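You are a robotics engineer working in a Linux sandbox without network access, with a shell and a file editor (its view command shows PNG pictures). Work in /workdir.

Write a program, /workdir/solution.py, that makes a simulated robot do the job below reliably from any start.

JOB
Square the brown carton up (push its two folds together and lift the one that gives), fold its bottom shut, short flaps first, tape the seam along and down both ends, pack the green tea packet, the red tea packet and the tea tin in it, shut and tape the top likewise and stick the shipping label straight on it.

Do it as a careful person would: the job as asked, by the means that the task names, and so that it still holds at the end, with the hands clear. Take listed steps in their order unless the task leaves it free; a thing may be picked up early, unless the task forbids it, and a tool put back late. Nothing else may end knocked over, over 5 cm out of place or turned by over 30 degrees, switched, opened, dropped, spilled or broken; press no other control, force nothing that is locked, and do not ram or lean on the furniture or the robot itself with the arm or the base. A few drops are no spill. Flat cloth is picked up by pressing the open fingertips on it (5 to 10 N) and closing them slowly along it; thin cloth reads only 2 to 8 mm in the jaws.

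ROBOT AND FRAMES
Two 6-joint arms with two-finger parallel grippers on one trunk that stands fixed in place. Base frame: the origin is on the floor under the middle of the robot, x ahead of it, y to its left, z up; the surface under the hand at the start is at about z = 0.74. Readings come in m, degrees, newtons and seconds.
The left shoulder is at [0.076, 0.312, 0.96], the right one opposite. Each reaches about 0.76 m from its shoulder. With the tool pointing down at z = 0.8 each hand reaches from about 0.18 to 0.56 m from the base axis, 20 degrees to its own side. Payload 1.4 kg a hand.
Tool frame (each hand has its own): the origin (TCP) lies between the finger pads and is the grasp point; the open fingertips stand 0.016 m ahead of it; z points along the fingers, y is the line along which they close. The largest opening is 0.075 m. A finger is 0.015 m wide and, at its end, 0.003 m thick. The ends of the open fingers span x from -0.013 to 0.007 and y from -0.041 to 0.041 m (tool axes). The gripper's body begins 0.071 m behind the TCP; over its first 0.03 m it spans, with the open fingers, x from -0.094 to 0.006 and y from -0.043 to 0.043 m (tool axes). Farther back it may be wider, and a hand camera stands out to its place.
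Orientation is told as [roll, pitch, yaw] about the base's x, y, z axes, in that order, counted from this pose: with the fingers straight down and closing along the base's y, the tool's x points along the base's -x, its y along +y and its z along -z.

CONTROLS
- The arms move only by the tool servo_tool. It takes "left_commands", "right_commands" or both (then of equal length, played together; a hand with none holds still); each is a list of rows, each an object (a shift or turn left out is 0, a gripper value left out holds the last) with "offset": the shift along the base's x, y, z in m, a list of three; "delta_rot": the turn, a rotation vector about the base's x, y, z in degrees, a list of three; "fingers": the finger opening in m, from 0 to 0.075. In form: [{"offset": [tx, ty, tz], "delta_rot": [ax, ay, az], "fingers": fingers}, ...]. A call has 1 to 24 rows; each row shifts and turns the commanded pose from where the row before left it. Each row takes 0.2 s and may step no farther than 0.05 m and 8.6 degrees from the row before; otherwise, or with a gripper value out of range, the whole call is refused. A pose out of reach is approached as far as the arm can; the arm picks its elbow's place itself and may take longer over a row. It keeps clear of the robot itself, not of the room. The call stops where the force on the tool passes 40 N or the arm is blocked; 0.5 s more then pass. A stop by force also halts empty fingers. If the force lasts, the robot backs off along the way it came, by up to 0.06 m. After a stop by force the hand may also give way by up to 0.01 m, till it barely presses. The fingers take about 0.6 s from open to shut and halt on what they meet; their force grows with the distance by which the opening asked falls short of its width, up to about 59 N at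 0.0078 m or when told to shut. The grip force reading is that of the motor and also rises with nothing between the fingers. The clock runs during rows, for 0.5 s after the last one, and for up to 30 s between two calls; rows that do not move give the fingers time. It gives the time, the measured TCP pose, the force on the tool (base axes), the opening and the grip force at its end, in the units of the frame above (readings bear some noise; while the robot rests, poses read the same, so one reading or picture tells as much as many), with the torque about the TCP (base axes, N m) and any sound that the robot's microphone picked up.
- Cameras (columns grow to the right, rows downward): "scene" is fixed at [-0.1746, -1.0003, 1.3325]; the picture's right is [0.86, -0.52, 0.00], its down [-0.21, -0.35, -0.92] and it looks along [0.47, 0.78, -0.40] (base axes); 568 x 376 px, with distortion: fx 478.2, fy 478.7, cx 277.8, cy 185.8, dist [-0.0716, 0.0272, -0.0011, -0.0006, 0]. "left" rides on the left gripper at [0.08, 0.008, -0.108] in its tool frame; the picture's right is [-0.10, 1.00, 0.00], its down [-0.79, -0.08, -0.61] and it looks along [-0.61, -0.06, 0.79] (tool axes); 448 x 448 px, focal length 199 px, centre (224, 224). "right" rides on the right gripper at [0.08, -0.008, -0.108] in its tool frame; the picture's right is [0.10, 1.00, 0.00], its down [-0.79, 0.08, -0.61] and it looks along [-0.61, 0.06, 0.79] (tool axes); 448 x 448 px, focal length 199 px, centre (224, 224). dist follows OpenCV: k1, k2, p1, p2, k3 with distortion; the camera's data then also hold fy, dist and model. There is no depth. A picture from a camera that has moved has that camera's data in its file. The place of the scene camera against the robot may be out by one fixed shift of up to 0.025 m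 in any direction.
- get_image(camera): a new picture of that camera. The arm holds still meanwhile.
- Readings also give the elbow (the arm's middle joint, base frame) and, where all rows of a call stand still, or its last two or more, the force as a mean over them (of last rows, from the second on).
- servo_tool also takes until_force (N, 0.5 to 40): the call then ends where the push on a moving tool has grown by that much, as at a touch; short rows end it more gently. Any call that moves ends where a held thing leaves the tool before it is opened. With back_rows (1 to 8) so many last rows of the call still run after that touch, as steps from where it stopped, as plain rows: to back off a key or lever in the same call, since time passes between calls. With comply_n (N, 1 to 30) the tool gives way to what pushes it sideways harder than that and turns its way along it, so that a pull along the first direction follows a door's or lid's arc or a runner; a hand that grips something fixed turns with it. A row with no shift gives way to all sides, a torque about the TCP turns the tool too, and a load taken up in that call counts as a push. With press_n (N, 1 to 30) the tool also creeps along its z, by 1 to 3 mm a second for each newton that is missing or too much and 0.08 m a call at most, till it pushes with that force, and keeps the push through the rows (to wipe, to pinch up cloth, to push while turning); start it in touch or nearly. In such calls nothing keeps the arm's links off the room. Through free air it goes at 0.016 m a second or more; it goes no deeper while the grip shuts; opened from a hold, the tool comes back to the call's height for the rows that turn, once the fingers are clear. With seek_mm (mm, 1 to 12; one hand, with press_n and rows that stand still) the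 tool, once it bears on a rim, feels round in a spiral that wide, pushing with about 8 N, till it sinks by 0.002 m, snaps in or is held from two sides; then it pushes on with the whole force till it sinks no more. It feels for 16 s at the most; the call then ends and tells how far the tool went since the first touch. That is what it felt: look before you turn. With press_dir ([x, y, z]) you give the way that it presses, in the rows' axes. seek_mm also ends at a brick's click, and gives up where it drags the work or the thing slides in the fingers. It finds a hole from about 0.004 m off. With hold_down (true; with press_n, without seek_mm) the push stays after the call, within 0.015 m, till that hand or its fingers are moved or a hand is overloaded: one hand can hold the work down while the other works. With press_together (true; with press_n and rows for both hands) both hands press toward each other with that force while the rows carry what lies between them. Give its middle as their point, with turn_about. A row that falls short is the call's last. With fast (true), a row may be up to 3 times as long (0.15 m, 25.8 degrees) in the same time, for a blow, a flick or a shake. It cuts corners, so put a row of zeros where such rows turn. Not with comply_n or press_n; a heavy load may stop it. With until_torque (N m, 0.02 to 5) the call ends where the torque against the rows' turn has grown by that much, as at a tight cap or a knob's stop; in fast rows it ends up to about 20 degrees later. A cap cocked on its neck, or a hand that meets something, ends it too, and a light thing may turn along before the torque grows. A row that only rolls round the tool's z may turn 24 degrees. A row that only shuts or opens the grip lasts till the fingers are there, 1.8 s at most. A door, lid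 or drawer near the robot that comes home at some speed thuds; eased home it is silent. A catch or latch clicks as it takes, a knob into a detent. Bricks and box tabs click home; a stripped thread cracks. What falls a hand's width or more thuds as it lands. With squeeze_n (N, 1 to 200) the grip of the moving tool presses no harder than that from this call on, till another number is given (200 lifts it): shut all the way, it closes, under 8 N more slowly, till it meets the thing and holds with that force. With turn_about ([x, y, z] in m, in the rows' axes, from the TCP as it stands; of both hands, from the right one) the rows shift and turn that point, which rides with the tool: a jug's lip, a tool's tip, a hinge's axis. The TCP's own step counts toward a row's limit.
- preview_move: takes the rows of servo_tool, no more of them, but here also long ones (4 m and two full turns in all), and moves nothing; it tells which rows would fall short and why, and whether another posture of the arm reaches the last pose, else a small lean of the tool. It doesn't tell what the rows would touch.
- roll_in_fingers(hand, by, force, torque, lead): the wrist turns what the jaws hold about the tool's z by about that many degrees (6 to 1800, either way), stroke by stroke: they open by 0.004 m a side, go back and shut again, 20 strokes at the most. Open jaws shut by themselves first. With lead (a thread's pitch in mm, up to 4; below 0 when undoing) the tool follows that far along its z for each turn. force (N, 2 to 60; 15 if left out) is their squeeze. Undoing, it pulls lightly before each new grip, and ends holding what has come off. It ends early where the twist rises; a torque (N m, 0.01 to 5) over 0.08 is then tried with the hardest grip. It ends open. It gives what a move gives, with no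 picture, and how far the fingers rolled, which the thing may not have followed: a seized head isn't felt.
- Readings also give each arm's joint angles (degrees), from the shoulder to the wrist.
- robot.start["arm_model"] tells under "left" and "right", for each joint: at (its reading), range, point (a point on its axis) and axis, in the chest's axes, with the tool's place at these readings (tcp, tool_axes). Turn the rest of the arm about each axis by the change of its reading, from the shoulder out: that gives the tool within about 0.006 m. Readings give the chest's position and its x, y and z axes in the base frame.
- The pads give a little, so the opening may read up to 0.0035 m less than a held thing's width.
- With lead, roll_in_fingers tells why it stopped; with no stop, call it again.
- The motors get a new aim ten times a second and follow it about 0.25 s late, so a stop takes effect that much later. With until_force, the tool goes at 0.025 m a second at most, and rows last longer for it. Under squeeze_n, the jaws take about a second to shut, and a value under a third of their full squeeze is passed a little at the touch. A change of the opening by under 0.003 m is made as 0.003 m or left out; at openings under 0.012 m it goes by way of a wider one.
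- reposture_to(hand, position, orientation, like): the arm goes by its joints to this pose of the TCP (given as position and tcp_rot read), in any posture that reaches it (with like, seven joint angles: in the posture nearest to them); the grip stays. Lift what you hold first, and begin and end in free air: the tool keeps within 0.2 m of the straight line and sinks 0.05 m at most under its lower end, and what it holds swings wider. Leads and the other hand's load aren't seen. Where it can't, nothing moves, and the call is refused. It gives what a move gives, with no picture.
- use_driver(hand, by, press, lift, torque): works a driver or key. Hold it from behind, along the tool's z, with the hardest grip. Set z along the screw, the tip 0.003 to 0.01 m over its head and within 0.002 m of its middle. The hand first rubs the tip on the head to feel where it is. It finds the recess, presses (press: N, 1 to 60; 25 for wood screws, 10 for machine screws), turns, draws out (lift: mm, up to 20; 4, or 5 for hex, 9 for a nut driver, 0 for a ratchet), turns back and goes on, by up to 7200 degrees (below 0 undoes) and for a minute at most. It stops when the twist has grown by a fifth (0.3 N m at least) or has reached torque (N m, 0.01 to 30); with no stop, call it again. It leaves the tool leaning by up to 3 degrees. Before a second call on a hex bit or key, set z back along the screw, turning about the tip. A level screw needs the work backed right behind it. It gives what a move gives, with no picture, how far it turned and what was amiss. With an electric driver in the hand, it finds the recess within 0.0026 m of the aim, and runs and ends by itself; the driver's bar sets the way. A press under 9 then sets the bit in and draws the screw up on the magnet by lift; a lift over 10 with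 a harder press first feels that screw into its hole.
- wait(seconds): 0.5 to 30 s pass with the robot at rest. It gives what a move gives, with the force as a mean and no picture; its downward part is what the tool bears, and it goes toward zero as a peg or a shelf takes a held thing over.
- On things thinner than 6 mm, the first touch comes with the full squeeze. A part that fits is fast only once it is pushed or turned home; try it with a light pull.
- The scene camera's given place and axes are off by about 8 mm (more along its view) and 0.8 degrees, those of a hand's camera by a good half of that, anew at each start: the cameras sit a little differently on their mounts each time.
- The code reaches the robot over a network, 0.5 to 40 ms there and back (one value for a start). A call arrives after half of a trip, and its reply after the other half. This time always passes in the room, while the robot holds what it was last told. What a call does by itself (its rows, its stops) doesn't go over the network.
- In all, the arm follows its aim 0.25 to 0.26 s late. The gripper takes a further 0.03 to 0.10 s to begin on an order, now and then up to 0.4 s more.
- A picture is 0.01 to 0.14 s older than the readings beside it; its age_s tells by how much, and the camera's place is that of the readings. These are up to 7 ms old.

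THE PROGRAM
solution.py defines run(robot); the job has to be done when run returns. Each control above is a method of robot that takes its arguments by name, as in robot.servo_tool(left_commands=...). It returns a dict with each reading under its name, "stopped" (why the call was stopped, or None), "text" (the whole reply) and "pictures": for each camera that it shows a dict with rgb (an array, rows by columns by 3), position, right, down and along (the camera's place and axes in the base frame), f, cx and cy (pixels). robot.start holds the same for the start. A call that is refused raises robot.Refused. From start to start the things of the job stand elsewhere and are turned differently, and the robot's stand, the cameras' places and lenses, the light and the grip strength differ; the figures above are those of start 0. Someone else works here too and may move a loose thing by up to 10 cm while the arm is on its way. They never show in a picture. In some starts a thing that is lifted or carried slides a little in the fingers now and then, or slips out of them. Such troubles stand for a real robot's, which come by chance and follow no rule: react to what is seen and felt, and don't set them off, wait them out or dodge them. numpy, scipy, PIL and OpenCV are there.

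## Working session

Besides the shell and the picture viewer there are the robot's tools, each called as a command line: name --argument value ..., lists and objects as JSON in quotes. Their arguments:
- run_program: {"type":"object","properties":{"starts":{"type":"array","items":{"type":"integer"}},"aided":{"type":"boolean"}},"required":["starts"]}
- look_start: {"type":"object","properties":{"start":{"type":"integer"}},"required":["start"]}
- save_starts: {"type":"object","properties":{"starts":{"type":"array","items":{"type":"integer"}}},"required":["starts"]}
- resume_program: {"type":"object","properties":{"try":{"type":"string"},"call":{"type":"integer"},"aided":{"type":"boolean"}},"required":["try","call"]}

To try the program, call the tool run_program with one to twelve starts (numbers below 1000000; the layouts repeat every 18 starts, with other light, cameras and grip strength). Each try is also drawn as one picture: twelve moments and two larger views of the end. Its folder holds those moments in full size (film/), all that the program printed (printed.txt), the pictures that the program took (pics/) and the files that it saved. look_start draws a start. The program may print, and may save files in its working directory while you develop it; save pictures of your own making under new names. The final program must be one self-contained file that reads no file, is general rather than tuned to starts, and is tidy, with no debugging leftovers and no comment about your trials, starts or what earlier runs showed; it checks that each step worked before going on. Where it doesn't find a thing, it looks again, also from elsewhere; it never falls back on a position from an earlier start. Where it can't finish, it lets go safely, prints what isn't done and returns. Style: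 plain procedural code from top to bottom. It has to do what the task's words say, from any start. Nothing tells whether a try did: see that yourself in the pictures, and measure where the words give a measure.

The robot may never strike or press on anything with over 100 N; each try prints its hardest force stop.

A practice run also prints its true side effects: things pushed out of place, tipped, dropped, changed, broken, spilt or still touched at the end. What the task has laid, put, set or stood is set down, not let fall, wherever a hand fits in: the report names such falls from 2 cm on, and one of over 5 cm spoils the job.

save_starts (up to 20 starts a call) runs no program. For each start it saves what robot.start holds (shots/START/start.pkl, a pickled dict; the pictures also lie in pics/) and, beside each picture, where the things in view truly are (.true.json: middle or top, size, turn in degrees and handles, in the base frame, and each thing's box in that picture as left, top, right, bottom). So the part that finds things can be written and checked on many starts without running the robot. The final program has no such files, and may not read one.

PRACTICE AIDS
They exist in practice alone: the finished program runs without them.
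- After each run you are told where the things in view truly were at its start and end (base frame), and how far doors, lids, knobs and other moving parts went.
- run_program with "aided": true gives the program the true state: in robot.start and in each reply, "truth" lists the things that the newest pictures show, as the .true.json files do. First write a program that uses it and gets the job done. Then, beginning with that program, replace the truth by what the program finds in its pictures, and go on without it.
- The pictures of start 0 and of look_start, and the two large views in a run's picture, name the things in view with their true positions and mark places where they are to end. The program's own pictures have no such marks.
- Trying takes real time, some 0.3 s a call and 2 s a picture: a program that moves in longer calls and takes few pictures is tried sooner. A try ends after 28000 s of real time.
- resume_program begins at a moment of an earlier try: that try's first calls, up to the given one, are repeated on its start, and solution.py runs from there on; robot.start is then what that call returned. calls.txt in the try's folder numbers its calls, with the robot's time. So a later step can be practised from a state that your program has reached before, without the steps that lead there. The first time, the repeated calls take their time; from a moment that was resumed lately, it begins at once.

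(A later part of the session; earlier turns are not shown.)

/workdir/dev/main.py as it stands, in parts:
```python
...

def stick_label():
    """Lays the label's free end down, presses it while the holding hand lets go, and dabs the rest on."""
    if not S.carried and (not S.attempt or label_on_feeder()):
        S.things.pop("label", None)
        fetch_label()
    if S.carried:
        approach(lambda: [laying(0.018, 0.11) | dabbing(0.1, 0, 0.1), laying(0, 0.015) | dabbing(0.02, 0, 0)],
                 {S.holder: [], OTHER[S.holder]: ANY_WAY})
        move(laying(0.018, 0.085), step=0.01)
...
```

```bash
cd /workdir; for s in 63 45; do grep -v " pic " runs/075_start$s/log.txt | tail -36 | head -22 | sed 's/ w2[^]]*\]//; s/ r[0-9]* p-*[0-9]*//; s/stick_label//' | cut -c1-150; tail -3 runs/075_start$s/notes.txt | cut -c1-150; done
```

```text
[65 141s] /approach/look/wait (500 -294 746) y95.0 (459 -266 843) y31.0 t34
[68 141s] ##   look carton 0.7 slr 0.45 (508 -298 746) y94.6 TRUE (500 -294 746) r90 p-0 y95.0 w2.0 [0 0 0 -0|0 0 0 -0] cpu1
[69 143s] /move r e=[ 0  0 -1]/1 F=[0 0 3] g0 (500 -294 746) y95.0 (453 -267 820) y32.0 t34
[70 148s] /move r e=[ 0  0 -1]/0 F=[-1  1  2] g0 (500 -294 746) y95.0 (454 -286 763) y30.0 t13
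[71 149s] /move l e=[ 2 -4  6]/1 F=[-5  6  1] g0 (500 -294 746) y95.0 (454 -286 763) y31.0 t13
[72 150s] /settle/move l e=[-2  2 -3]/1 F=[-1  2  2] g0 (500 -294 746) y95.0 (454 -286 763) y31.0 t13
[73 151s] /settle/move l e=[ 0  1 -2]/1 F=[-5  7  1] g0 (500 -294 746) y95.0 (454 -286 763) y31.0 t13
[74 151s] /settle/move l e=[-1  3 -5]/1 F=[ 4 -5 -1] g0 (500 -294 746) y95.0 (454 -286 763) y31.0 t13
[75 153s] /move l e=[ 6 -4  6]/2 F=[-2  3 10] g0 (501 -295 746) y94.7 (455 -286 763) y30.0 t19
[76 153s] ## before release (455 -286 763) y30.0 t19
[77 154s] /let_go/grip r e=[-1  1  0]/1 F=[ 1 -1  1] g12 (501 -295 746) y94.7
[78 158s] /move r e=[ 0 -1 -2]/0 F=[ 1  1 -4] g12 (501 -295 746) y94.6
[79 160s] /move r e=[ 1 -1 -1]/1 F=[ 0  1 -3] g12 (501 -295 746) y94.7
[80 164s] /park/follow r e=[ 0 -1  0]/0 F=[ 1 -2  0] g12 (501 -295 746) y94.7
[81 165s] /move l e=[ 3 -2 -1]/1 F=[ 2 -3 -3] g0 (501 -295 746) y94.7
[81 165s] ##   adapt 6.1 cpu0
[82 168s] /move l e=[-1  5 -2]/2 F=[0 0 2] g0 (499 -294 746) y94.6
[83 169s] /move l e=[1 2 2]/1 F=[ 2 -4 -3] g0 (499 -294 746) y94.6
[84 170s] /move l e=[1 3 1]/1 F=[ 1  1 -1] g0 (499 -294 746) y94.6
[85 172s] /move l e=[0 1 1]/1 F=[ 3 -4 -4] g0 (499 -294 746) y94.6
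[86 172s] /move l e=[1 1 7]/2 F=[-2  4  3] g0 (499 -294 746) y94.6
[87 174s] /move l e=[1 0 3]/1 F=[ 3 -4 -3] g0 (499 -294 746) y94.7
[98 184s]   look label 0.5 slr 0.64 (444 -244 754) r0 p0 y115.7 TRUE (434 -242 753) y26.0 t0 cpu1
[98 184s] the label is not straight on the carton
[102 193s] end (434 -242 753) y26.0 t0 (460 -290 752) r0 p0 y122.0
[67 138s] ##   look carton 0.8 slr 0.44 (508 -298 746) y94.3 TRUE (500 -294 746) r90 p-0 y95.0 w2.0 [0 0 0 -0|0 0 0 nan] cpu1
[68 140s] /move r e=[ 1 -1 -2]/1 F=[-1  0  2] g0 (500 -294 746) y95.0 (452 -263 820) y36.0 t33
[69 141s] /settle/move r e=[-1  0  1]/0 F=[-2  0  2] g0 (500 -294 746) y95.0 (451 -262 823) y37.0 t32
[70 145s] /move r e=[-1  0  1]/1 F=[-2  1  3] g0 (500 -294 746) y95.0 (451 -282 763) y35.0 t14
[71 147s] /move l e=[ 0 -3  5]/1 F=[-4  6  0] g0 (500 -294 746) y95.0 (451 -282 763) y35.0 t14
[72 148s] /settle/move l e=[-2  1 -1]/0 F=[-2  2  2] g0 (500 -294 746) y95.0 (451 -282 763) y35.0 t14
[73 148s] /settle/move l e=[-1  2 -4]/1 F=[ 3 -1  0] g0 (500 -294 746) y95.0 (451 -282 763) y35.0 t14
[74 149s] /settle/move l e=[ 0  0 -1]/1 F=[-5  8  1] g0 (500 -294 746) y95.0 (451 -282 763) y35.0 t14
[75 150s] /move l e=[ 4 -3  5]/1 F=[-6  8 18] g0 (502 -296 746) y94.8 (453 -285 764) y35.0 t21
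[76 150s] ## before release (453 -285 764) y35.0 t21
[77 152s] /let_go/grip r e=[-1  0  0]/2 F=[0 0 2] g12 (502 -296 746) y94.7
[78 155s] /move r e=[-1  0 -1]/1 F=[ 0  2 -3] g12 (502 -296 746) y94.7
[79 157s] /move r e=[0 0 0]/2 F=[ 1  1 -2] g12 (502 -296 746) y94.7
[80 161s] /park/follow r e=[ 1 -1  1]/0 F=[ 0 -1 -2] g12 (502 -296 746) y94.7
[81 163s] /move l e=[ 4 -3  2]/1 F=[ 5 -7 -4] g0 (502 -296 746) y94.7
[81 163s] ##   adapt 6.1 cpu0
[82 165s] /move l e=[ 4  0 -3]/2 F=[-1  0  2] g0 (501 -296 746) y94.7
[83 167s] /move l e=[ 5 -3  1]/2 F=[ 3 -4 -3] g0 (501 -296 746) y94.7
[84 168s] /move l e=[ 4 -1 -1]/1 F=[ 2 -2 -3] g0 (501 -296 746) y94.7
[85 169s] /move l e=[ 5 -4  2]/1 F=[ 3 -4 -4] g0 (501 -296 746) y94.7
[86 170s] /move l e=[ 4 -3  6]/1 F=[-3  4  3] g0 (501 -296 746) y94.7
[87 172s] /move l e=[ 4 -2  2]/1 F=[ 4 -5 -4] g0 (501 -296 746) y94.7
[98 181s]   look label 0.5 slr 0.67 (437 -240 754) r0 p0 y119.1 TRUE (429 -237 752) y30.0 t0 cpu1
[98 181s] the label is not straight on the carton
[102 190s] end (429 -237 752) y30.0 t0 (460 -290 752) r0 p0 y122.0
```

```bash
cd /workdir; ls; ls runs | tail -20; sed -n 1,200p runs/075_start63/log.txt | tail -30 | cut -c1-260
```

```text
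dev
pics
runs
shots
solution.py
src
start0
066_start48
067_start48
069_start38
070_start38
071_start38
072_start54
072_start55
072_start56
072_start57
072_start58
072_start59
072_start60
072_start61
072_start62
072_start63
072_start67
072_start70
074_start63
075_start45
075_start63
[77 154s] stick_label/let_go/grip r e=[-1  1  0]/1 F=[ 1 -1  1] g12 (501 -295 746) r90 p-0 y94.7 w2.0 [0 0 0 -0|0 0 0 nan]
[78 158s] stick_label/move r e=[ 0 -1 -2]/0 F=[ 1  1 -4] g12 (501 -295 746) r90 p-0 y94.6 w2.0 [0 0 0 -0|0 0 nan -0]
[79 160s] stick_label/move r e=[ 1 -1 -1]/1 F=[ 0  1 -3] g12 (501 -295 746) r90 p-0 y94.7 w2.0 [0 0 0 0|0 0 nan -0]
[80 164s] stick_label/park/follow r e=[ 0 -1  0]/0 F=[ 1 -2  0] g12 (501 -295 746) r90 p-0 y94.7 w2.0 [0 0 0 0|0 0 0 nan]
[81 165s] stick_label/move l e=[ 3 -2 -1]/1 F=[ 2 -3 -3] g0 (501 -295 746) r90 p-0 y94.7 w2.0 [0 0 0 0|-0 0 0 nan]
[81 165s] ##   adapt 6.1 cpu0
[82 168s] stick_label/move l e=[-1  5 -2]/2 F=[0 0 2] g0 (499 -294 746) r90 p-0 y94.6 w2.0 [-0 0 0 0|-0 0 0 nan]
[83 169s] stick_label/move l e=[1 2 2]/1 F=[ 2 -4 -3] g0 (499 -294 746) r90 p-0 y94.6 w2.0 [0 0 0 -0|0 0 0 nan]
[84 170s] stick_label/move l e=[1 3 1]/1 F=[ 1  1 -1] g0 (499 -294 746) r90 p-0 y94.6 w2.0 [0 0 0 -0|0 0 0 nan]
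[85 172s] stick_label/move l e=[0 1 1]/1 F=[ 3 -4 -4] g0 (499 -294 746) r90 p-0 y94.6 w2.0 [-0 0 0 -0|0 0 0 nan]
[86 172s] stick_label/move l e=[1 1 7]/2 F=[-2  4  3] g0 (499 -294 746) r90 p-0 y94.6 w2.0 [-0 0 0 -0|0 0 0 nan]
[87 174s] stick_label/move l e=[1 0 3]/1 F=[ 3 -4 -3] g0 (499 -294 746) r90 p-0 y94.7 w2.0 [0 0 0 -0|0 0 0 nan]
[88 175s] stick_label/move l e=[0 1 1]/1 F=[ 1 -3 -1] g0 (499 -294 746) r90 p-0 y94.7 w2.0 [0 0 0 -0|0 0 0 nan]
[89 176s] stick_label/move l e=[1 1 2]/2 F=[ 3 -6 -4] g0 (499 -294 746) r90 p-0 y94.6 w2.0 [0 0 0 -0|0 0 0 nan]
[90 178s] stick_label/move l e=[ 2 -2  9]/2 F=[-5  7  2] g0 (499 -294 746) r90 p-0 y94.6 w2.0 [0 0 0 -0|0 0 nan 0]
[91 179s] stick_label/move l e=[2 0 0]/1 F=[ 4 -6 -4] g0 (499 -293 746) r90 p-0 y94.6 w2.0 [0 0 0 0|0 0 nan 0]
[92 180s] stick_label/move l e=[3 2 0]/1 F=[-2  3  0] g0 (505 -291 746) r90 p-0 y94.9 w2.0 [0 0 0 0|0 0 0 nan]
[93 182s] stick_label/move l e=[2 0 0]/1 F=[ 1 -1 -2] g0 (505 -291 746) r90 p-0 y94.9 w2.0 [0 0 0 0|0 0 nan 0]
[94 183s] stick_label/withdraw/move l e=[-3  4 -7]/1 F=[ 2 -3 -2] g0 (479 -252 746) r90 p-0 y91.1 w2.0 [0 0 0 0|0 0 0 nan]
[95 184s] stick_label/look/wait (479 -252 746) r90 p-0 y91.1 w2.0 [0 0 0 0|0 0 0 nan]
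[96] pic scene
[97] pic left
[98] pic right
[98 184s] ##   look label 0.5 slr 0.64 (444 -244 754) r0 p0 y115.7 TRUE (434 -242 753) y26.0 t0 cpu1
[98 184s] ## the label is not straight on the carton
[99 190s] park/follow l e=[101 -32 -40]/23 F=[ 4 -1  2] g0 (479 -252 746) r90 p-0 y91.2 w2.0 [0 0 0 0|nan 0 nan 0]
[100 192s] park/follow l e=[0 0 0]/0 F=[2 0 2] g0 (479 -252 746) r90 p-0 y91.1 w2.0 [0 0 0 0|nan 0 nan 0]
[101 193s] park/follow r e=[-1 -1  1]/1 F=[ 1 -1  1] g12 (479 -252 746) r90 p-0 y91.1 w2.0 [0 0 0 0|nan 0 nan 0]
[102] pic scene
[102 193s] ## end (434 -242 753) y26.0 t0 (460 -290 752) r0 p0 y122.0
```

```bash
cd /workdir; cat src/9_run.py; grep -n "^def " src/8b_pack.py
```

```text
# ---------------------------------------------------------------- the job

STEPS = [("find the things", survey),
         ("push the carton's folds together", open_a_little),
         ("square the carton up", square_up),
         ("turn its bottom up", lambda: turn_over(180, S.spot, 90)),
         ("fold the short bottom flaps", fold_short_flaps),
         ("fold the long bottom flaps", fold_long_flaps),
         ("tape the bottom", seal),
         ("turn the carton upright", lambda: turn_over(360, S.packing_spot, PACKING_YAW)),
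         *[(f"pack the {name}", lambda name=name: pack(name)) for name in ITEMS],
         ("fold the short top flaps", fold_short_flaps),
         ("fold the long top flaps", fold_long_flaps),
         ("tape the top", seal),
         ("lay the tape gun as it was", lay_gun_as_it_was),
         ("stick the label on", stick_label),
         ("draw the hands back", lambda: [park(hand) for hand in SIDES])]


def do(name, step):
    """Tries a step up to three times. Tells whether it worked."""
    for S.attempt in range(3):
        try:
            step()
            return True
        except (Trouble, S.robot.Refused) as trouble:
            print(f"Could not {name}: {trouble}.")
            back_off()
    return False


def run(robot):
    begin(robot)
    for k, (name, step) in enumerate(STEPS):
        if not do(name, step):
            for hand, thing in list(S.carried.items()):
                do(f"put the {thing} back", lambda: hand in S.carried and set_down(hand, S.taken_from[thing]))
            do(*STEPS[-1])
            print("Not done:", "; ".join(name for name, _ in STEPS[k:]))
            return
6:def in_carton(name):
12:def margin(name, state, others):
18:def packing_tool(name):
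23:def best_turn(hand, name, state, tool):
29:def set_within_reach(name):
48:def slot(name, end, far):
56:def lowering(name, end, far):
62:def put_in(name):
82:def pack(name):
99:def peeling(back, rise, opening=None):
105:def label_place():
110:def laying(ahead, rise):
116:def dabbing(x, y, rise, press=0):
123:def fetch_label():
143:def label_on_feeder():
150:def stick_label():
```

```bash
cd /workdir; cat src/8b_pack.py; cat dev/x_label.py
```

```text
# ---------------------------------------------------------------- packing

PACKING_YAW = 100


def in_carton(name):
    centre, along, across = carton_axes()
    offset = S.things[name][:3] - centre
    return abs(offset @ along) < LENGTH / 2 and abs(offset @ across) < WIDTH / 2


def margin(name, state, others):
    """How far a thing in this state would be from the others."""
    points = outline(solids_of(name, state))[0]
    return clearance(np.c_[points, np.zeros(len(points))], [s for other in others if other != name for s in solids_of(other)]).min()


def packing_tool(name):
    """The slanted grip with which the hand and its camera fit between the carton's ends."""
    return gripping(np.array([0, 0, 0.026] if name == "tea tin" else [0.017, 0, 0.02]), pointing(35, 0, 0))


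def best_turn(hand, name, state, tool):
    """The cost of taking a thing in this state, and by which of its turns that look alike."""
    return min((adapt([{hand: over(state + yaw * np.eye(6)[YAW], rise, 0.07)} for rise in (0, 0.1)], {hand: []}, {hand: tool}, [name])[0], yaw)
               for yaw in range(0, 360, 20 if name == "tea tin" else 180))


def set_within_reach(name):
    """The left hand sets a thing down beside the carton, where the right one can take it."""
    tools = [gripping(np.array([0, 0, 0.011 + tilt / 5500]), pointing(tilt, 0, 0)) for tilt in (28, 40, 48, 16, 4)]
    tool = S.tool["left"] if S.carried else min(tools, key=lambda tool: max(best_turn("left", name, S.things[name], tool)[0], 4))
    spots = [np.r_[x, S.left_end - y, TABLE, 0, 0, yaw] for x in np.arange(S.near + 0.035, S.far - 0.08, 0.02)
             for y in (0.01, 0.03, 0.045, 0.06, 0.08) for yaw in ((0,) if name == "tea tin" else (-25, -10))]
    spots = [spot for spot in spots if margin(name, spot, S.things) > 0.007]
    if not spots:
        raise Trouble(f"there is no room for the {name}")
    spot = min(spots, key=lambda spot: best_turn("left", name, spot, tool)[0] + best_turn("right", name, spot, packing_tool(name))[0]
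               - 50 * min(margin(name, spot, S.things), 0.03))
    spot[YAW] += best_turn("left", name, spot, tool)[1]
    if not S.carried:
        take("left", name, tool, [12 * Y], 15, best_turn("left", name, S.things[name], tool)[1], [spot])
        move(dict(left=shifted("left", 0.07 * Z)), step=0.012)
    set_down("left", spot)
    park("left")


def slot(name, end, far):
    """The state of a thing in one end of the carton: at its far side, leaning off that, or upright before that place."""
    centre, along, across = carton_axes()
    side, lean = (0.042, 19) if far else (-0.02, 0)
    place = centre + end * (0.069 if name == "tea tin" else 0.0535) * along + side * across - (SHORT_HINGE - CARD / 2) * Z
    return np.r_[place, -end * lean, 0, heading(end * along)]


def lowering(name, end, far):
    state = slot(name, end, far)
    above, inside, down = (over(state, rise) for rise in (0.205, 0.11, 0.002 + 0.00045 * abs(state[ROLL])))
    return [dict(right=aim) for aim in (above._replace(axes=turn(-10 * Y) @ above.axes), inside, down)]


def put_in(name):
    """Takes a thing and sets it down in a free slot, first in those at the far side."""
    if "right" not in S.carried:
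        if S.carried or best_turn("right", name, S.things[name], packing_tool(name))[0] > 12:
            set_within_reach(name)
        take("right", name, packing_tool(name), [], 20, best_turn("right", name, S.things[name], packing_tool(name))[1])
        move(dict(right=shifted("right", 0.08 * Z)), step=0.012)
    free = [(end, far) for end in (-1, 1) for far in (True, False) if (end, far) not in S.slots]
    end, far = sorted(free, key=lambda place: adapt(lowering(name, *place), {"right": []})[0] - 60 * place[1])[S.attempt // 2]
    above, inside, down = approach(lambda: lowering(name, end, far), {"right": []})
    move(above)
    settle("right")
    creep("right", inside["right"])
    creep("right", down["right"], 0.015, 0.012)
    let_go("right", GRIPPED[name] + 0.008, slot(name, end, far))
    S.slots.append((end, far))
    S.bias["right"] *= 0.5
    move(inside, above, step=0.015)


def pack(name):
    if not S.carried:
        bring(S.packing_spot, PACKING_YAW)
        look(name, within=0.008)
    if S.carried or not in_carton(name):
        put_in(name)
        look(name, within=0.005)
    if not in_carton(name):
        raise Trouble(f"the {name} is not in the carton")
    del S.things[name]


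# ---------------------------------------------------------------- labelling

DABS = ((0.043, 0.024), (0.043, -0.024), (0, -0.024), (0, 0.024), (-0.043, 0.024), (-0.043, -0.024))


def peeling(back, rise, opening=None):
    """The label is so far back from and above its place on the feeder."""
    state = S.things["feeder"]
    return {S.holder: Aim(state[:3] + axes_of(state) @ [-back, 0, 0.073 + rise], axes_of(state), 0 * Z, opening)}


def label_place():
    centre, along, across = carton_axes()
    return np.r_[centre + 0.03 * across + (LONG_HINGE + CARD) * Z, 0, 0, heading(-SIDES[S.holder] * along)]


def laying(ahead, rise):
    """The label's held end is so far ahead of and above its place on the carton. Held from the side, it hangs askew."""
    aim = over(label_place(), rise)
    return {S.holder: aim._replace(point=aim.point + aim.axes @ [ahead, -0.25 * rise * (S.holder == "right"), 0])}


def dabbing(x, y, rise, press=0):
    """The other hand's shut fingertips are over this point of the label."""
    state, (tilt, twist) = label_place(), (30, 73) if S.holder == "left" else (45, 175)
    axes = pointing(tilt, S.things["carton"][YAW] - twist, 0)
    return {OTHER[S.holder]: Aim(state[:3] + axes_of(state) @ [x, y, rise], axes, -press * Z, 0)}


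def fetch_label():
    """Takes the label by its free end: from the front, or from the side where the feeder faces away."""
    def plan():
        return [peeling(0.06, 0.03, 0.03), peeling(0.04, 0, 0.03), peeling(0, 0, 0.03), peeling(0.08, 0.04, 0), peeling(0.11, 0.12)]

    look("feeder", within=0.008)
    facing = abs(wrap(S.things["feeder"][YAW])) < 90
    S.holder, tip, toward = ("left", np.array([-0.043, 0, 0]), 0) if facing else ("right", np.array([-0.05, 0.019, 0]), -100)
    moments, leeway = plan() + [laying(0.018, 0.11), laying(0, 0.015)], {S.holder: [4 * X] if facing else [3 * Z]}
    _, tools = min((adapt(moments, leeway, {S.holder: gripping(tip, pointing(66, toward, roll))}) for roll in (90, -90)), key=lambda pair: pair[0])
    _, before, at, *away = approach(plan, {S.holder: []}, "feeder", tools)
    move(before)
    settle(S.holder)
    creep(S.holder, at[S.holder])
    S.things["label"] = state_of(*at[S.holder][:2])
    hold(S.holder, "label", 200, 0.7)
    move(away[0], step=0.004)
    move(away[1], step=0.01)


def label_on_feeder():
    label = solids_of("feeder")[1]
    view = glance("left", label.centre, 0.25)
    points = label.centre + 0.5 * rim(label.half, False)[:, :3] @ label.axes.T
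    return pixel(colour_map(view, "white"), project(view, points)).mean() > 0.4


def stick_label():
    """Lays the label's free end down, presses it while the holding hand lets go, and dabs the rest on."""
    if not S.carried and (not S.attempt or label_on_feeder()):
        S.things.pop("label", None)
        fetch_label()
    if S.carried:
        approach(lambda: [laying(0.018, 0.11) | dabbing(0.1, 0, 0.1), laying(0, 0.015) | dabbing(0.02, 0, 0)],
                 {S.holder: [], OTHER[S.holder]: ANY_WAY})
        move(laying(0.018, 0.085), step=0.01)
        settle(S.holder)
        move(*[laying(*stage) for stage in ((0.018, 0.065), (0.015, 0.05), (0.008, 0.035), (0.003, 0.022), (0, 0.014))], step=0.005)
        move(dabbing(0.025, 0, 0.025))
        settle(OTHER[S.holder])
        move(dabbing(0.02, 0, 0, 8), step=0.006)
        let_go(S.holder, 0.012, label_place())
        move(laying(-0.048, 0.024), step=0.004)
        move(laying(-0.1, 0.08), step=0.01)
        park(S.holder)
        move(dabbing(0.02, 0, 0.015), step=0.008)
        turn_hands([dabbing(x, y, 0.012) for x, y in DABS], {OTHER[S.holder]: ANY_WAY})
        for x, y in DABS:
            move(dabbing(x, y, 0.012))
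            move(dabbing(x, y, 0, 6), dabbing(x, y, 0, 6), dabbing(x, y, 0.012), step=0.006)
        withdraw([OTHER[S.holder]], 0.1)
    if "label" not in S.things:
        raise Trouble("the label was not found")
    look("label")
    miss = S.things["label"] - label_place()
    if np.linalg.norm(miss[:3]) > 0.025 or abs(wrap(miss[YAW], 180)) > 6:
        raise Trouble("the label is not straight on the carton")


import sys; sys.path.insert(0,'/workdir/dev')
import spy
from spy import *
def run(robot):
    s=Spy(robot); begin(s); instrument(s); S.attempt=0; survey(); s.save(1)
    M.label_place=lambda: np.r_[0.46,-0.29,0.752,0,0,heading(-SIDES[S.holder]*swing(X,Y,122))]
    g=M.let_go
    def lg(*a):
        s.get_image(camera='scene'); s.note('before release',s.true('label')); g(*a)
    M.let_go=lg
    try: stick_label()
    except Trouble as e: s.note(e)
    park('left'); park('right'); s.get_image(camera='scene'); s.note('end',s.true('label'),fmt(M.label_place()))
```

```bash
cd /workdir; cat src/4_motion.py
```

```text
# ---------------------------------------------------------------- moving

def send(paths, openings, options):
    """Makes one call out of the first rows of joint angles. Gives how many of them it got through."""
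    paths = {hand: np.vstack([S.sent[hand], path[:24]]) for hand, path in paths.items()}
    parts, commands = 1, {}
    for hand, path in paths.items():
        _, tcp, axes = arm(hand, path, NOMINAL)
        length = np.maximum(np.linalg.norm(np.diff(tcp, axis=0), axis=1) / 0.045, np.linalg.norm(turn_between(axes[:-1], axes[1:]), axis=1) / 8)
        parts = np.maximum(parts, np.ceil(length).astype(int))
    times = np.concatenate([k + np.linspace(0, 1, count + 1)[1:] for k, count in enumerate(parts)])[:24]
    for hand, path in paths.items():
        rows = np.array([np.interp(np.r_[0, times], np.arange(len(path)), column) for column in path.T]).T
        _, tcp, axes = arm(hand, rows, NOMINAL)
        commands[hand + "_commands"] = [{"offset": shift.tolist(), "delta_rot": twist.tolist()}
                                        for shift, twist in zip(np.diff(tcp, axis=0), turn_between(axes[:-1], axes[1:]))]
        for row, time in zip(commands[hand + "_commands"], times):
            opening = openings[hand][int(np.ceil(time)) - 1]
            if opening is not None:
                row["fingers"] = S.opening[hand] = float(opening)
        S.sent[hand] = rows[-1]
    S.reply = S.robot.servo_tool(**commands, **options)
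    S.heard += str(S.reply.get("heard") or "")
    if S.reply["stopped"]:
        S.sent.update({hand: read_joints(hand) for hand in paths})
        row = re.search(r"row (\d+)", S.reply["stopped"])
        times = np.r_[0, times][:int(row[1]) if row else 1]
    return int(times[-1])


def play(paths, openings, **options):
    """Sends the arms along rows of joint angles. Gives why they were stopped, or None."""
    rows = {hand: [] for hand in paths}
    for hand, path in paths.items():
        for joints in path:
            S.trend[hand] = np.clip(S.trend[hand] + (joints - S.joints[hand]) / 0.8, -1, 1)
            S.joints[hand] = joints
            rows[hand].append(joints + FRICTION_LAG * S.trend[hand])
    done, stopped = 0, None
    while done < len(path) and not stopped:
        done += send({hand: rows[hand][done:] for hand in paths}, {hand: openings[hand][done:] for hand in paths}, options)
        stopped = S.reply["stopped"]
        check_grips()
        if stopped and "held thing" in stopped:
            stopped = None  # the fingers only came off the carton
    if stopped:
        for hand in paths:
            resume_from_reading(hand)
    return stopped


def check_grips():
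    """Notes where the carried things are now. One that has slipped out lies below that place."""
    for hand, name in list(S.carried.items()):
        S.things[name] = state_of(*where(hand))
        if S.reply[hand + "_finger_gap"] < GRIPPED[name] - 0.01:
            S.things[name][2:5] = GUN_HEIGHT if name == "tape gun" else BOARD_TOP, 0, 0
            forget_load(hand)
            raise Trouble(f"the {name} slipped out of the fingers")


def forget_load(hand):
    S.carried.pop(hand, None)
    S.load[hand] = np.zeros((0, 4))


def resume_from_reading(hand):
    S.sent[hand] = S.joints[hand] = read_joints(hand)
    S.bias[hand], S.trend[hand], S.aim[hand] = np.zeros(6), np.zeros(6), Aim(*where(hand))


def loaded(hand, joints, forces):
    """The joint angles to ask for so that the working point bears with these forces."""
    points = tool_at(hand, joints[:, None] + 0.01 * np.eye(7, 6))[0]
    torques = np.einsum("njk,nk->nj", (points[:, :6] - points[:, 6:]) / np.radians(0.01), forces)
    return joints + np.degrees(torques / STIFFNESS)


def move(*moments, step=0.025, stoppable=False, **options):
    """Leads the hands in straight lines through the aims of the moments.

    A moment is a dict with an aim for each moving hand and, where that changes, the carton's state."""
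    legs = {hand: [S.aim[hand]] + [moment[hand] for moment in moments] for hand in SIDES if hand in moments[0]}
    counts = 1
    for leg in legs.values():
        counts = np.maximum(counts, [int(max(np.linalg.norm(b.point - a.point) / step, np.linalg.norm(b.force - a.force) / 3,
                                             np.linalg.norm(turn_between(a.axes, b.axes)) / min(7, 400 * step)) + 0.99)
                                     for a, b in zip(leg, leg[1:])])
    rows, openings = {}, {}
    for hand, leg in legs.items():
        points, axes, forces, openings[hand] = [], [], [], []
        for a, b, count in zip(leg, leg[1:], counts):
            share = np.linspace(0, 1, count + 1)[1:, None]
            points.append(a.point + share * (b.point - a.point))
            axes.append(turn(share * turn_between(a.axes, b.axes)) @ a.axes)
            forces.append(a.force + share * (b.force - a.force))
            openings[hand] += [b.opening] * count
        joints, spare = joints_for(hand, np.vstack(points), np.vstack(axes))
        if spare.min() < -2:
            raise Trouble(f"the {hand} hand cannot reach")
        rows[hand] = np.clip(loaded(hand, joints, np.vstack(forces)) + S.bias[hand], LOWEST - 5 * np.eye(6)[2], HIGHEST)
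    S.aim.update({hand: leg[-1]._replace(opening=None) for hand, leg in legs.items()})
    S.push.update({hand: leg[-1].force for hand, leg in legs.items()})
    stopped = play(rows, openings, **options)
    if "carton" in moments[-1]:
        S.things["carton"] = moments[-1]["carton"].copy()
    if stopped and not stoppable:
        raise Trouble(f"the arm was stopped: {stopped}")
    return stopped


def use(hand, point=FINGERTIP, frame=EYE):
    """Makes another point and other axes of the tool the ones that aims refer to."""
    old_point, old_frame = S.tool[hand]
    axes = S.aim[hand].axes @ old_frame.T
    S.aim[hand] = S.aim[hand]._replace(point=S.aim[hand].point + axes @ (point - old_point), axes=axes @ frame)
    S.tool[hand] = point, frame


def shifted(hand, shift, force=0 * Z, opening=None):
    return Aim(S.aim[hand].point + shift, S.aim[hand].axes, force, opening)


def withdraw(hands, length):
    """Draws hands back along their fingers, and toward the robot where they would not reach."""
    moment = {}
    for hand in hands:
        point, axes = S.aim[hand][:2]
        ends = point - length * axes @ S.tool[hand][1][2] + np.linspace(0, 0.6, 7)[:, None] * length * unit((FEET[hand] - point) * [1, 1, 0])
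        moment[hand] = Aim(ends[np.argmax(np.minimum(joints_for(hand, ends, np.array([axes] * 7))[1], 3))], axes)
    move(moment)


def trim(hands, gain=0.8, bearing=None):
    """Corrects for how far the hands are off their aims, but not in a direction where they bear."""
    for hand in hands:
        point, axes = S.aim[hand][:2]
        if bearing is not None:
            point = point + bearing * ((where(hand)[0] - point) @ bearing)
        S.bias[hand] = np.clip(S.bias[hand] + gain * (joints_for(hand, point, axes)[0] - read_joints(hand)), -6, 6)


def lag(hand):
    return np.linalg.norm(where(hand)[0] - S.aim[hand].point)


def settle(*hands):
    """Brings hands that are in free air onto their aims."""
    for _ in range(3):
        if max(map(lag, hands)) < 0.0015:
            break
        trim(hands)
        move({hand: S.aim[hand] for hand in hands})


def creep(hand, aim, stride=0.02, near_enough=0):
    """Leads a hand straight to its aim in short strides, and gives up where something is in the way."""
    start, way = S.aim[hand], aim.point - S.aim[hand].point
    count = int(np.linalg.norm(way) / stride) + 1
    for share in np.arange(1, count + 1) / count:
        axes = turn(share * turn_between(start.axes, aim.axes)) @ start.axes
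        move({hand: Aim(start.point + share * way, axes, aim.force * (share == 1))}, step=0.01)
        point = where(hand)[0]
        if lag(hand) > 0.006 and (aim.point - point) @ unit(way) < near_enough:
            return
        if (S.aim[hand].point - point) @ unit(way) > 0.012 or lag(hand) > 0.025:
            raise Trouble(f"something is in the {hand} hand's way")
        trim([hand], 0.7, unit(way))


def grip(hand, opening, **options):
    """Opens or shuts the fingers and gives the gap that they reach."""
    play({hand: [S.joints[hand]] * 4}, {hand: [opening] * 4}, **options)
    return S.reply[hand + "_finger_gap"]


def wait(seconds):
    parts = int(np.ceil(seconds / 30))
    for _ in range(parts):
        S.reply = S.robot.wait(seconds=seconds / parts)


def room(without=()):
    """What the arms keep clear of: the table, what stands behind the work, and the things."""
    lean = turn(20 * Y)
    back = Solid(np.array([S.far, 0, TABLE]) + 0.5 * lean[:, 0], lean, (0.5, 2, 2))
    return [box((0, -2, 0), (2, 2, TABLE)), back] + S.unknown + ROBOT_BODY[1:] + all_solids(list(without) + list(S.carried.values()))


def freedom(hand, joints, solids, opening=None):
    """How far an arm at these joint angles is from the solids and from the other arm."""
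    balls = arm_balls(hand, joints, opening)
    plinth = clearance(balls[..., :-LINK_BALLS, :], ROBOT_BODY[:1]).min(-1)
    return np.minimum(np.minimum(clearance(balls, solids).min(-1), plinth), arms_gap(balls, arm_balls(OTHER[hand], read_joints(OTHER[hand]))))


def route(hand, goal, opening):
    """A short smooth way in joint angles that keeps clear of everything, or None."""
    start, solids, random = read_joints(hand), room(), np.random.default_rng(0)
    opening = max(opening or 0, S.opening[hand])
    share = np.linspace(0, 1, 33)[:, None]
    blend = np.hstack([(1 - share) ** 3, 3 * share * (1 - share) ** 2, 3 * share ** 2 * (1 - share), share ** 3])
    ends = freedom(hand, np.array([start, goal]), solids, opening) - 0.004
    needed = np.minimum(0.03, np.minimum(ends[0] + 0.2 * share[:, 0] ** 1.5, ends[1] + 0.2 * (1 - share[:, 0]) ** 1.5))
    controls = np.linspace(start, goal, 4)[None]
    for attempt in range(30):
        ways = blend @ controls
        lack = np.maximum(needed - freedom(hand, ways, solids, opening), 0).sum(1)
        lack += np.maximum(np.maximum(LOWEST - ways, ways - HIGHEST).max((1, 2)) - 2, 0) / 100
        best = np.argmin(lack * 1e4 + np.linalg.norm(np.diff(ways, axis=1), axis=2).sum(1))
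        if lack[best] == 0:
            return ways[best]
        controls = controls[best] + random.normal(size=(24, 4, 6)) * [[0], [1], [1], [0]] * random.uniform(0, 25, (24, 1, 1))
        controls[0] = np.linalg.lstsq(blend, ways[best], rcond=None)[0]
    return None


def travel(moment):
    """Takes the hands through free air to their aims, one after the other."""
    aims = {hand: moment[hand] for hand in SIDES if hand in moment}
    waiting = dict(aims)
    for k, hand in enumerate(list(aims) * 3):
        if hand not in waiting:
            continue
        other, (goal, spare) = OTHER[hand], joints_for(hand, *aims[hand][:2])
        if spare < -2:
            raise Trouble(f"the {hand} hand cannot reach")
        taken = arms_gap(arm_balls(hand, goal, aims[hand].opening), arm_balls(other, read_joints(other))) < 0.002
        way = None if taken else route(hand, goal, aims[hand].opening)
        if way is not None:
            follow(hand, way, waiting.pop(hand).opening)
        elif (k > 0 or other not in aims) and not S.push[other].any():
            park(other)
            waiting |= {other: aims[other]} if other in aims else {}
    if waiting:
        raise Trouble("no free way for the arm")


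def follow(hand, way, opening=None):
    speed = 5 if hand in S.carried else 7
    length = np.r_[0, np.cumsum(np.abs(np.diff(way, axis=0)).max(1) + 1e-6)]
    marks = length[-1] * (1 - np.cos(np.linspace(0, np.pi, int(1.3 * length[-1] / speed) + 3)[1:])) / 2
    rows = np.array([np.interp(marks, length, column) for column in way.T]).T
    S.bias[hand], S.aim[hand] = np.zeros(6), Aim(*tool_at(hand, way[-1]))
    stopped = play({hand: rows}, {hand: [opening] * len(rows)})
    if not stopped and lag(hand) > 0.012 and S.carried.get(hand) != "tape gun":
        S.sent[hand] = S.joints[hand] = read_joints(hand)  # a row that fell short has shifted the commanded pose
        stopped = play({hand: np.linspace(S.joints[hand], way[-1], 4)[1:]}, {hand: [None] * 3})
    if stopped:
        raise Trouble(f"the arm was stopped: {stopped}")


def park(hand):
    """Draws an arm back to its own side."""
    way = route(hand, np.array([SIDES[hand] * 15, -25, 105, 60, 90, 0]), None)
    if way is None:
        raise Trouble("no free way for the arm")
    follow(hand, way)


def adapt(moments, leeway, tools=None, without=()):
    """Turns the hands about their fingertips as little as reach and room ask for, through all moments.

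    `leeway` gives for each hand the turns (in its axes) that cost 1 each. Gives the cost and the tools."""
    tools = {hand: S.tool[hand] if hand in S.carried else (FINGERTIP, EYE) for hand in leeway} | (tools or {})
    solids = room(["carton", *without]) + ROBOT_BODY[:1]
    cartons = [solids_of("carton", moment.get("carton")) for moment in moments]
    columns = np.cumsum([0] + [len(turns) for turns in leeway.values()])

    def tool_for(hand, shares):
        twist = np.broadcast_to(EYE, (len(shares), 3, 3))
        for share, vector in zip(shares.T, leeway[hand]):
            twist = turn(-share[:, None] * vector) @ twist
        return FINGERTIP + twist @ (tools[hand][0] - FINGERTIP), twist @ tools[hand][1]

    def cost(trials):
        total, balls = (trials ** 2).sum(1), {}
        for hand, first, last in zip(leeway, columns, columns[1:]):
            point, frame = tool_for(hand, trials[:, first:last])
            opening = S.opening[hand]
            for k, moment in enumerate(moments):
                if hand in moment:
                    opening = opening if moment[hand].opening is None else moment[hand].opening
                    axes = moment[hand].axes @ np.swapaxes(frame, 1, 2)
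                    joints, spare = solve(hand, moment[hand].point - apply(axes, point), axes)
                    balls[hand, k] = arm_balls(hand, joints, opening)
                    gap = clearance(balls[hand, k][:, TIP_BALLS:HAND_BALLS], cartons[k] + solids).min(1)
                    gap = np.minimum(gap, clearance(balls[hand, k][:, -LINK_BALLS:], cartons[k] + solids[:-1]).min(1) - 0.01)
                    gap = np.minimum(gap, clearance(balls[hand, k][:, 2:TIP_BALLS], solids[1:]).min(1) + 0.006)
                    if (OTHER[hand], k) in balls:
                        gap = np.minimum(gap, arms_gap(balls[hand, k], balls[OTHER[hand], k]) + 0.002)
                    total += (np.maximum(8 - spare, 0) / 2) ** 2 + (np.maximum(0.008 - gap, 0) / 0.003) ** 2
        return total

    random, best = np.random.default_rng(0), np.zeros((1, columns[-1]))
    for scale in (1, 1, 0.7, 0.5, 0.35, 0.25, 0.15, 0.1):
        if not columns[-1] or cost(best[:1])[0] < 0.3:
            break
        spread = scale * random.normal(size=(120, columns[-1])) * (random.random((120, columns[-1])) < 0.7)
        trials = np.vstack([best, best[random.integers(len(best), size=120)] + spread])
        best = trials[np.argsort(cost(trials))[:5]]
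    return cost(best[:1])[0], {hand: tuple(part[0] for part in tool_for(hand, best[:1, first:last]))
                               for hand, first, last in zip(leeway, columns, columns[1:])}


def turn_hands(moments, leeway, tools=None, without=()):
    for hand, tool in adapt(moments, leeway, tools, without)[1].items():
        use(hand, *tool)


def face(hand, target, distance, near=None, slant=Z):
    """Takes a hand's camera to where it sees the target from about a slant, with joint angles near the given ones."""
    random, near = np.random.default_rng(0), read_joints(hand) if near is None else near
    tilt, toward, roll, stretch = random.uniform([0, -180, -180, 0.75], [65, 180, 180, 1.25], (12000, 4)).T
    sight = pointing(tilt, toward, roll)
    axes, aslant = sight @ turn(7 * Y), np.degrees(np.arccos(-sight[:, :, 2] @ unit(slant)))
    joints, spare = solve(hand, target - apply(axes, S.mount[hand][0] + (distance * stretch)[:, None] * unit(Z - 0.12 * X)), axes)
    cost = (((joints - near) / [30, 40, 40, 40, 40, 50]) ** 2).sum(1) + ((stretch - 1) / 0.15) ** 2 + 1000 * (spare < 5)
    cost += (aslant / (40 if slant is Z else 12)) ** 4
    best = np.argsort(cost)[:300]
    cost = cost[best] + 1000 * np.maximum(0.04 - freedom(hand, joints[best], room()), 0)
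    travel({hand: Aim(*tool_at(hand, joints[best[cost.argmin()]]))})


def glance(hand, target, distance, near=None):
    face(hand, target, distance, near)
    wait(0.5)
    return snap(hand)


def back_off():
    """Takes the hands out of touch: first against the way they pushed, then up."""
    for step in ("sideways", "up", "up"):
        paths = {}
        for hand in SIDES:
            resume_from_reading(hand)
            if step == "sideways":
                ways = [-0.015 * unit(S.push[hand] * [1, 1, 0] + 1e-6 * Z)]
            else:
                ways = [0.05 * unit(Z * rise - reading(hand)[1][:, 2]) for rise in (20, 1, 0.2)]
            if freedom(hand, S.joints[hand], room()) < 0.03 and (step == "up" or S.push[hand][:2].any()):
                joints, spare = joints_for(hand, S.aim[hand].point + ways, np.array([S.aim[hand].axes] * len(ways)))
                best = np.argmax(np.minimum(freedom(hand, joints, room()), 0) + np.minimum(spare, 0) - 0.01 * np.arange(len(ways)))
                paths[hand] = np.linspace(S.joints[hand], np.clip(joints[best], LOWEST, HIGHEST), 6)[1:]
        if paths:
            play(paths, {hand: [None] * 5 for hand in paths})
    for hand in SIDES:
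        resume_from_reading(hand)
        S.push[hand] = 0 * Z
```

```bash
cd /workdir; sed -n 80,100p runs/075_start63/calls.txt | cut -c1-400; ls runs/075_start63 runs/075_start63/pics | head -60; tail -12 runs/075_start45/log.txt | cut -c1-200
```

```text
80 164.1 s servo_tool
81 165.2 s servo_tool
82 167.6 s servo_tool
83 169.1 s servo_tool
84 170.1 s servo_tool
85 171.6 s servo_tool
86 172.5 s servo_tool
87 174.1 s servo_tool
88 175.0 s servo_tool
89 176.5 s servo_tool
90 177.6 s servo_tool
91 179.3 s servo_tool
92 180.2 s servo_tool
93 181.7 s servo_tool
94 183.1 s servo_tool
95 184.1 s wait
96 184.1 s get_image
97 184.1 s get_image
98 184.2 s get_image
99 190.3 s servo_tool
100 192.0 s servo_tool
runs/075_start63:
calls.txt
film
film.png
log.txt
look_47.pkl
look_52.pkl
look_68.pkl
look_98.pkl
notes.txt
pics
printed.txt
solution.py
state_76.7_44_1.pkl

runs/075_start63/pics:
000_left.json
000_left.png
000_right.json
000_right.png
000_scene.json
000_scene.png
001_scene.json
001_scene.png
002_left.json
002_left.png
003_right.json
003_right.png
008_right.json
008_right.png
009_scene.json
009_scene.png
012_right.json
012_right.png
017_right.json
017_right.png
022_right.json
022_right.png
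026_right.json
026_right.png
030_right.json
030_right.png
035_left.json
035_left.png
039_left.json
039_left.png
044_left.json
044_left.png
048_left.json
048_left.png
052_left.json
052_left.png
055_scene.json
055_scene.png
058_scene.json
058_scene.png
059_left.json
059_left.png
063_scene.json
063_scene.png
[94 180s] stick_label/withdraw/move l e=[ -1   0 -10]/1 F=[ 2 -3 -2] g0 (477 -250 746) r90 p-0 y90.6 w2.0 [0 0 0 0|0 0 0 nan]
[95 181s] stick_label/look/wait (477 -250 746) r90 p-0 y90.6 w2.0 [0 0 0 0|0 0 0 nan]
[96] pic scene
[97] pic left
[98] pic right
[98 181s] ##   look label 0.5 slr 0.67 (437 -240 754) r0 p0 y119.1 TRUE (429 -237 752) y30.0 t0 cpu1
[98 181s] ## the label is not straight on the carton
[99 187s] park/follow l e=[ 98 -30 -38]/22 F=[2 0 2] g0 (477 -250 746) r90 p-0 y90.6 w2.0 [0 0 0 0|nan 0 nan -0]
[100 189s] park/follow l e=[0 0 0]/1 F=[2 0 1] g0 (477 -250 746) r90 p-0 y90.6 w2.0 [0 0 0 0|nan 0 nan -0]
[101 190s] park/follow r e=[-1 -3  2]/1 F=[0 0 0] g12 (477 -250 746) r90 p-0 y90.6 w2.0 [0 0 0 0|nan 0 nan -0]
[102] pic scene
[102 190s] ## end (429 -237 752) y30.0 t0 (460 -290 752) r0 p0 y122.0
```

```bash
cd /workdir; ls runs/075_start63/film; ls runs/075_start63/pics | grep png | tail -12; cat dev/mont.py; grep -n "LABEL" src/*.py | head
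```

```text
00_0s.png
01_7s.png
02_31s.png
03_43s.png
04_66s.png
05_77s.png
06_112s.png
07_126s.png
08_141s.png
09_153s.png
10_184s.png
11_193s.png
059_left.png
063_scene.png
064_left.png
065_right.png
083_scene.png
084_left.png
085_right.png
094_scene.png
117_scene.png
118_left.png
119_right.png
123_scene.png
import sys,cv2,glob,numpy as np,os
# mont.py run pattern [cols] [scale] [x0 y0 x1 y1] ; pattern may be comma list of indexes
run=sorted(glob.glob(f'/workdir/runs/{sys.argv[1]}*'))[-1]
fs=[]
for pat in sys.argv[2].split(','):
    fs+=sorted(glob.glob(f'{run}/{pat}' if '/' in pat or pat.endswith('g') else f'{run}/pics/{pat}*.png'))
cols=int(sys.argv[3]) if len(sys.argv)>3 else 3
sc=float(sys.argv[4]) if len(sys.argv)>4 else 1
ims=[]
for f in fs:
    im=cv2.imread(f)
    if len(sys.argv)>5:
        x0,y0,x1,y1=map(int,sys.argv[5:9]); im=im[y0:y1,x0:x1]
    im=cv2.resize(im,None,fx=sc,fy=sc,interpolation=cv2.INTER_CUBIC if sc>1 else cv2.INTER_AREA)
    cv2.putText(im,os.path.basename(f)[:-4],(3,14),0,0.5,(0,255,255),1)
    ims.append(im)
H=max(i.shape[0] for i in ims);W=max(i.shape[1] for i in ims)
rows=(len(ims)+cols-1)//cols
M=np.zeros((rows*H,cols*W,3),np.uint8)
for k,i in enumerate(ims): M[k//cols*H:k//cols*H+i.shape[0],k%cols*W:k%cols*W+i.shape[1]]=i
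cv2.imwrite('/workdir/pics/a.png',M); print(len(ims),M.shape)
```

```bash
cd /workdir; python dev/mont.py 075_start63 '083_scene,094_scene,117_scene,118_left,119_right,123_scene' 3 1
```

```text
6 (896, 1704, 3)
```

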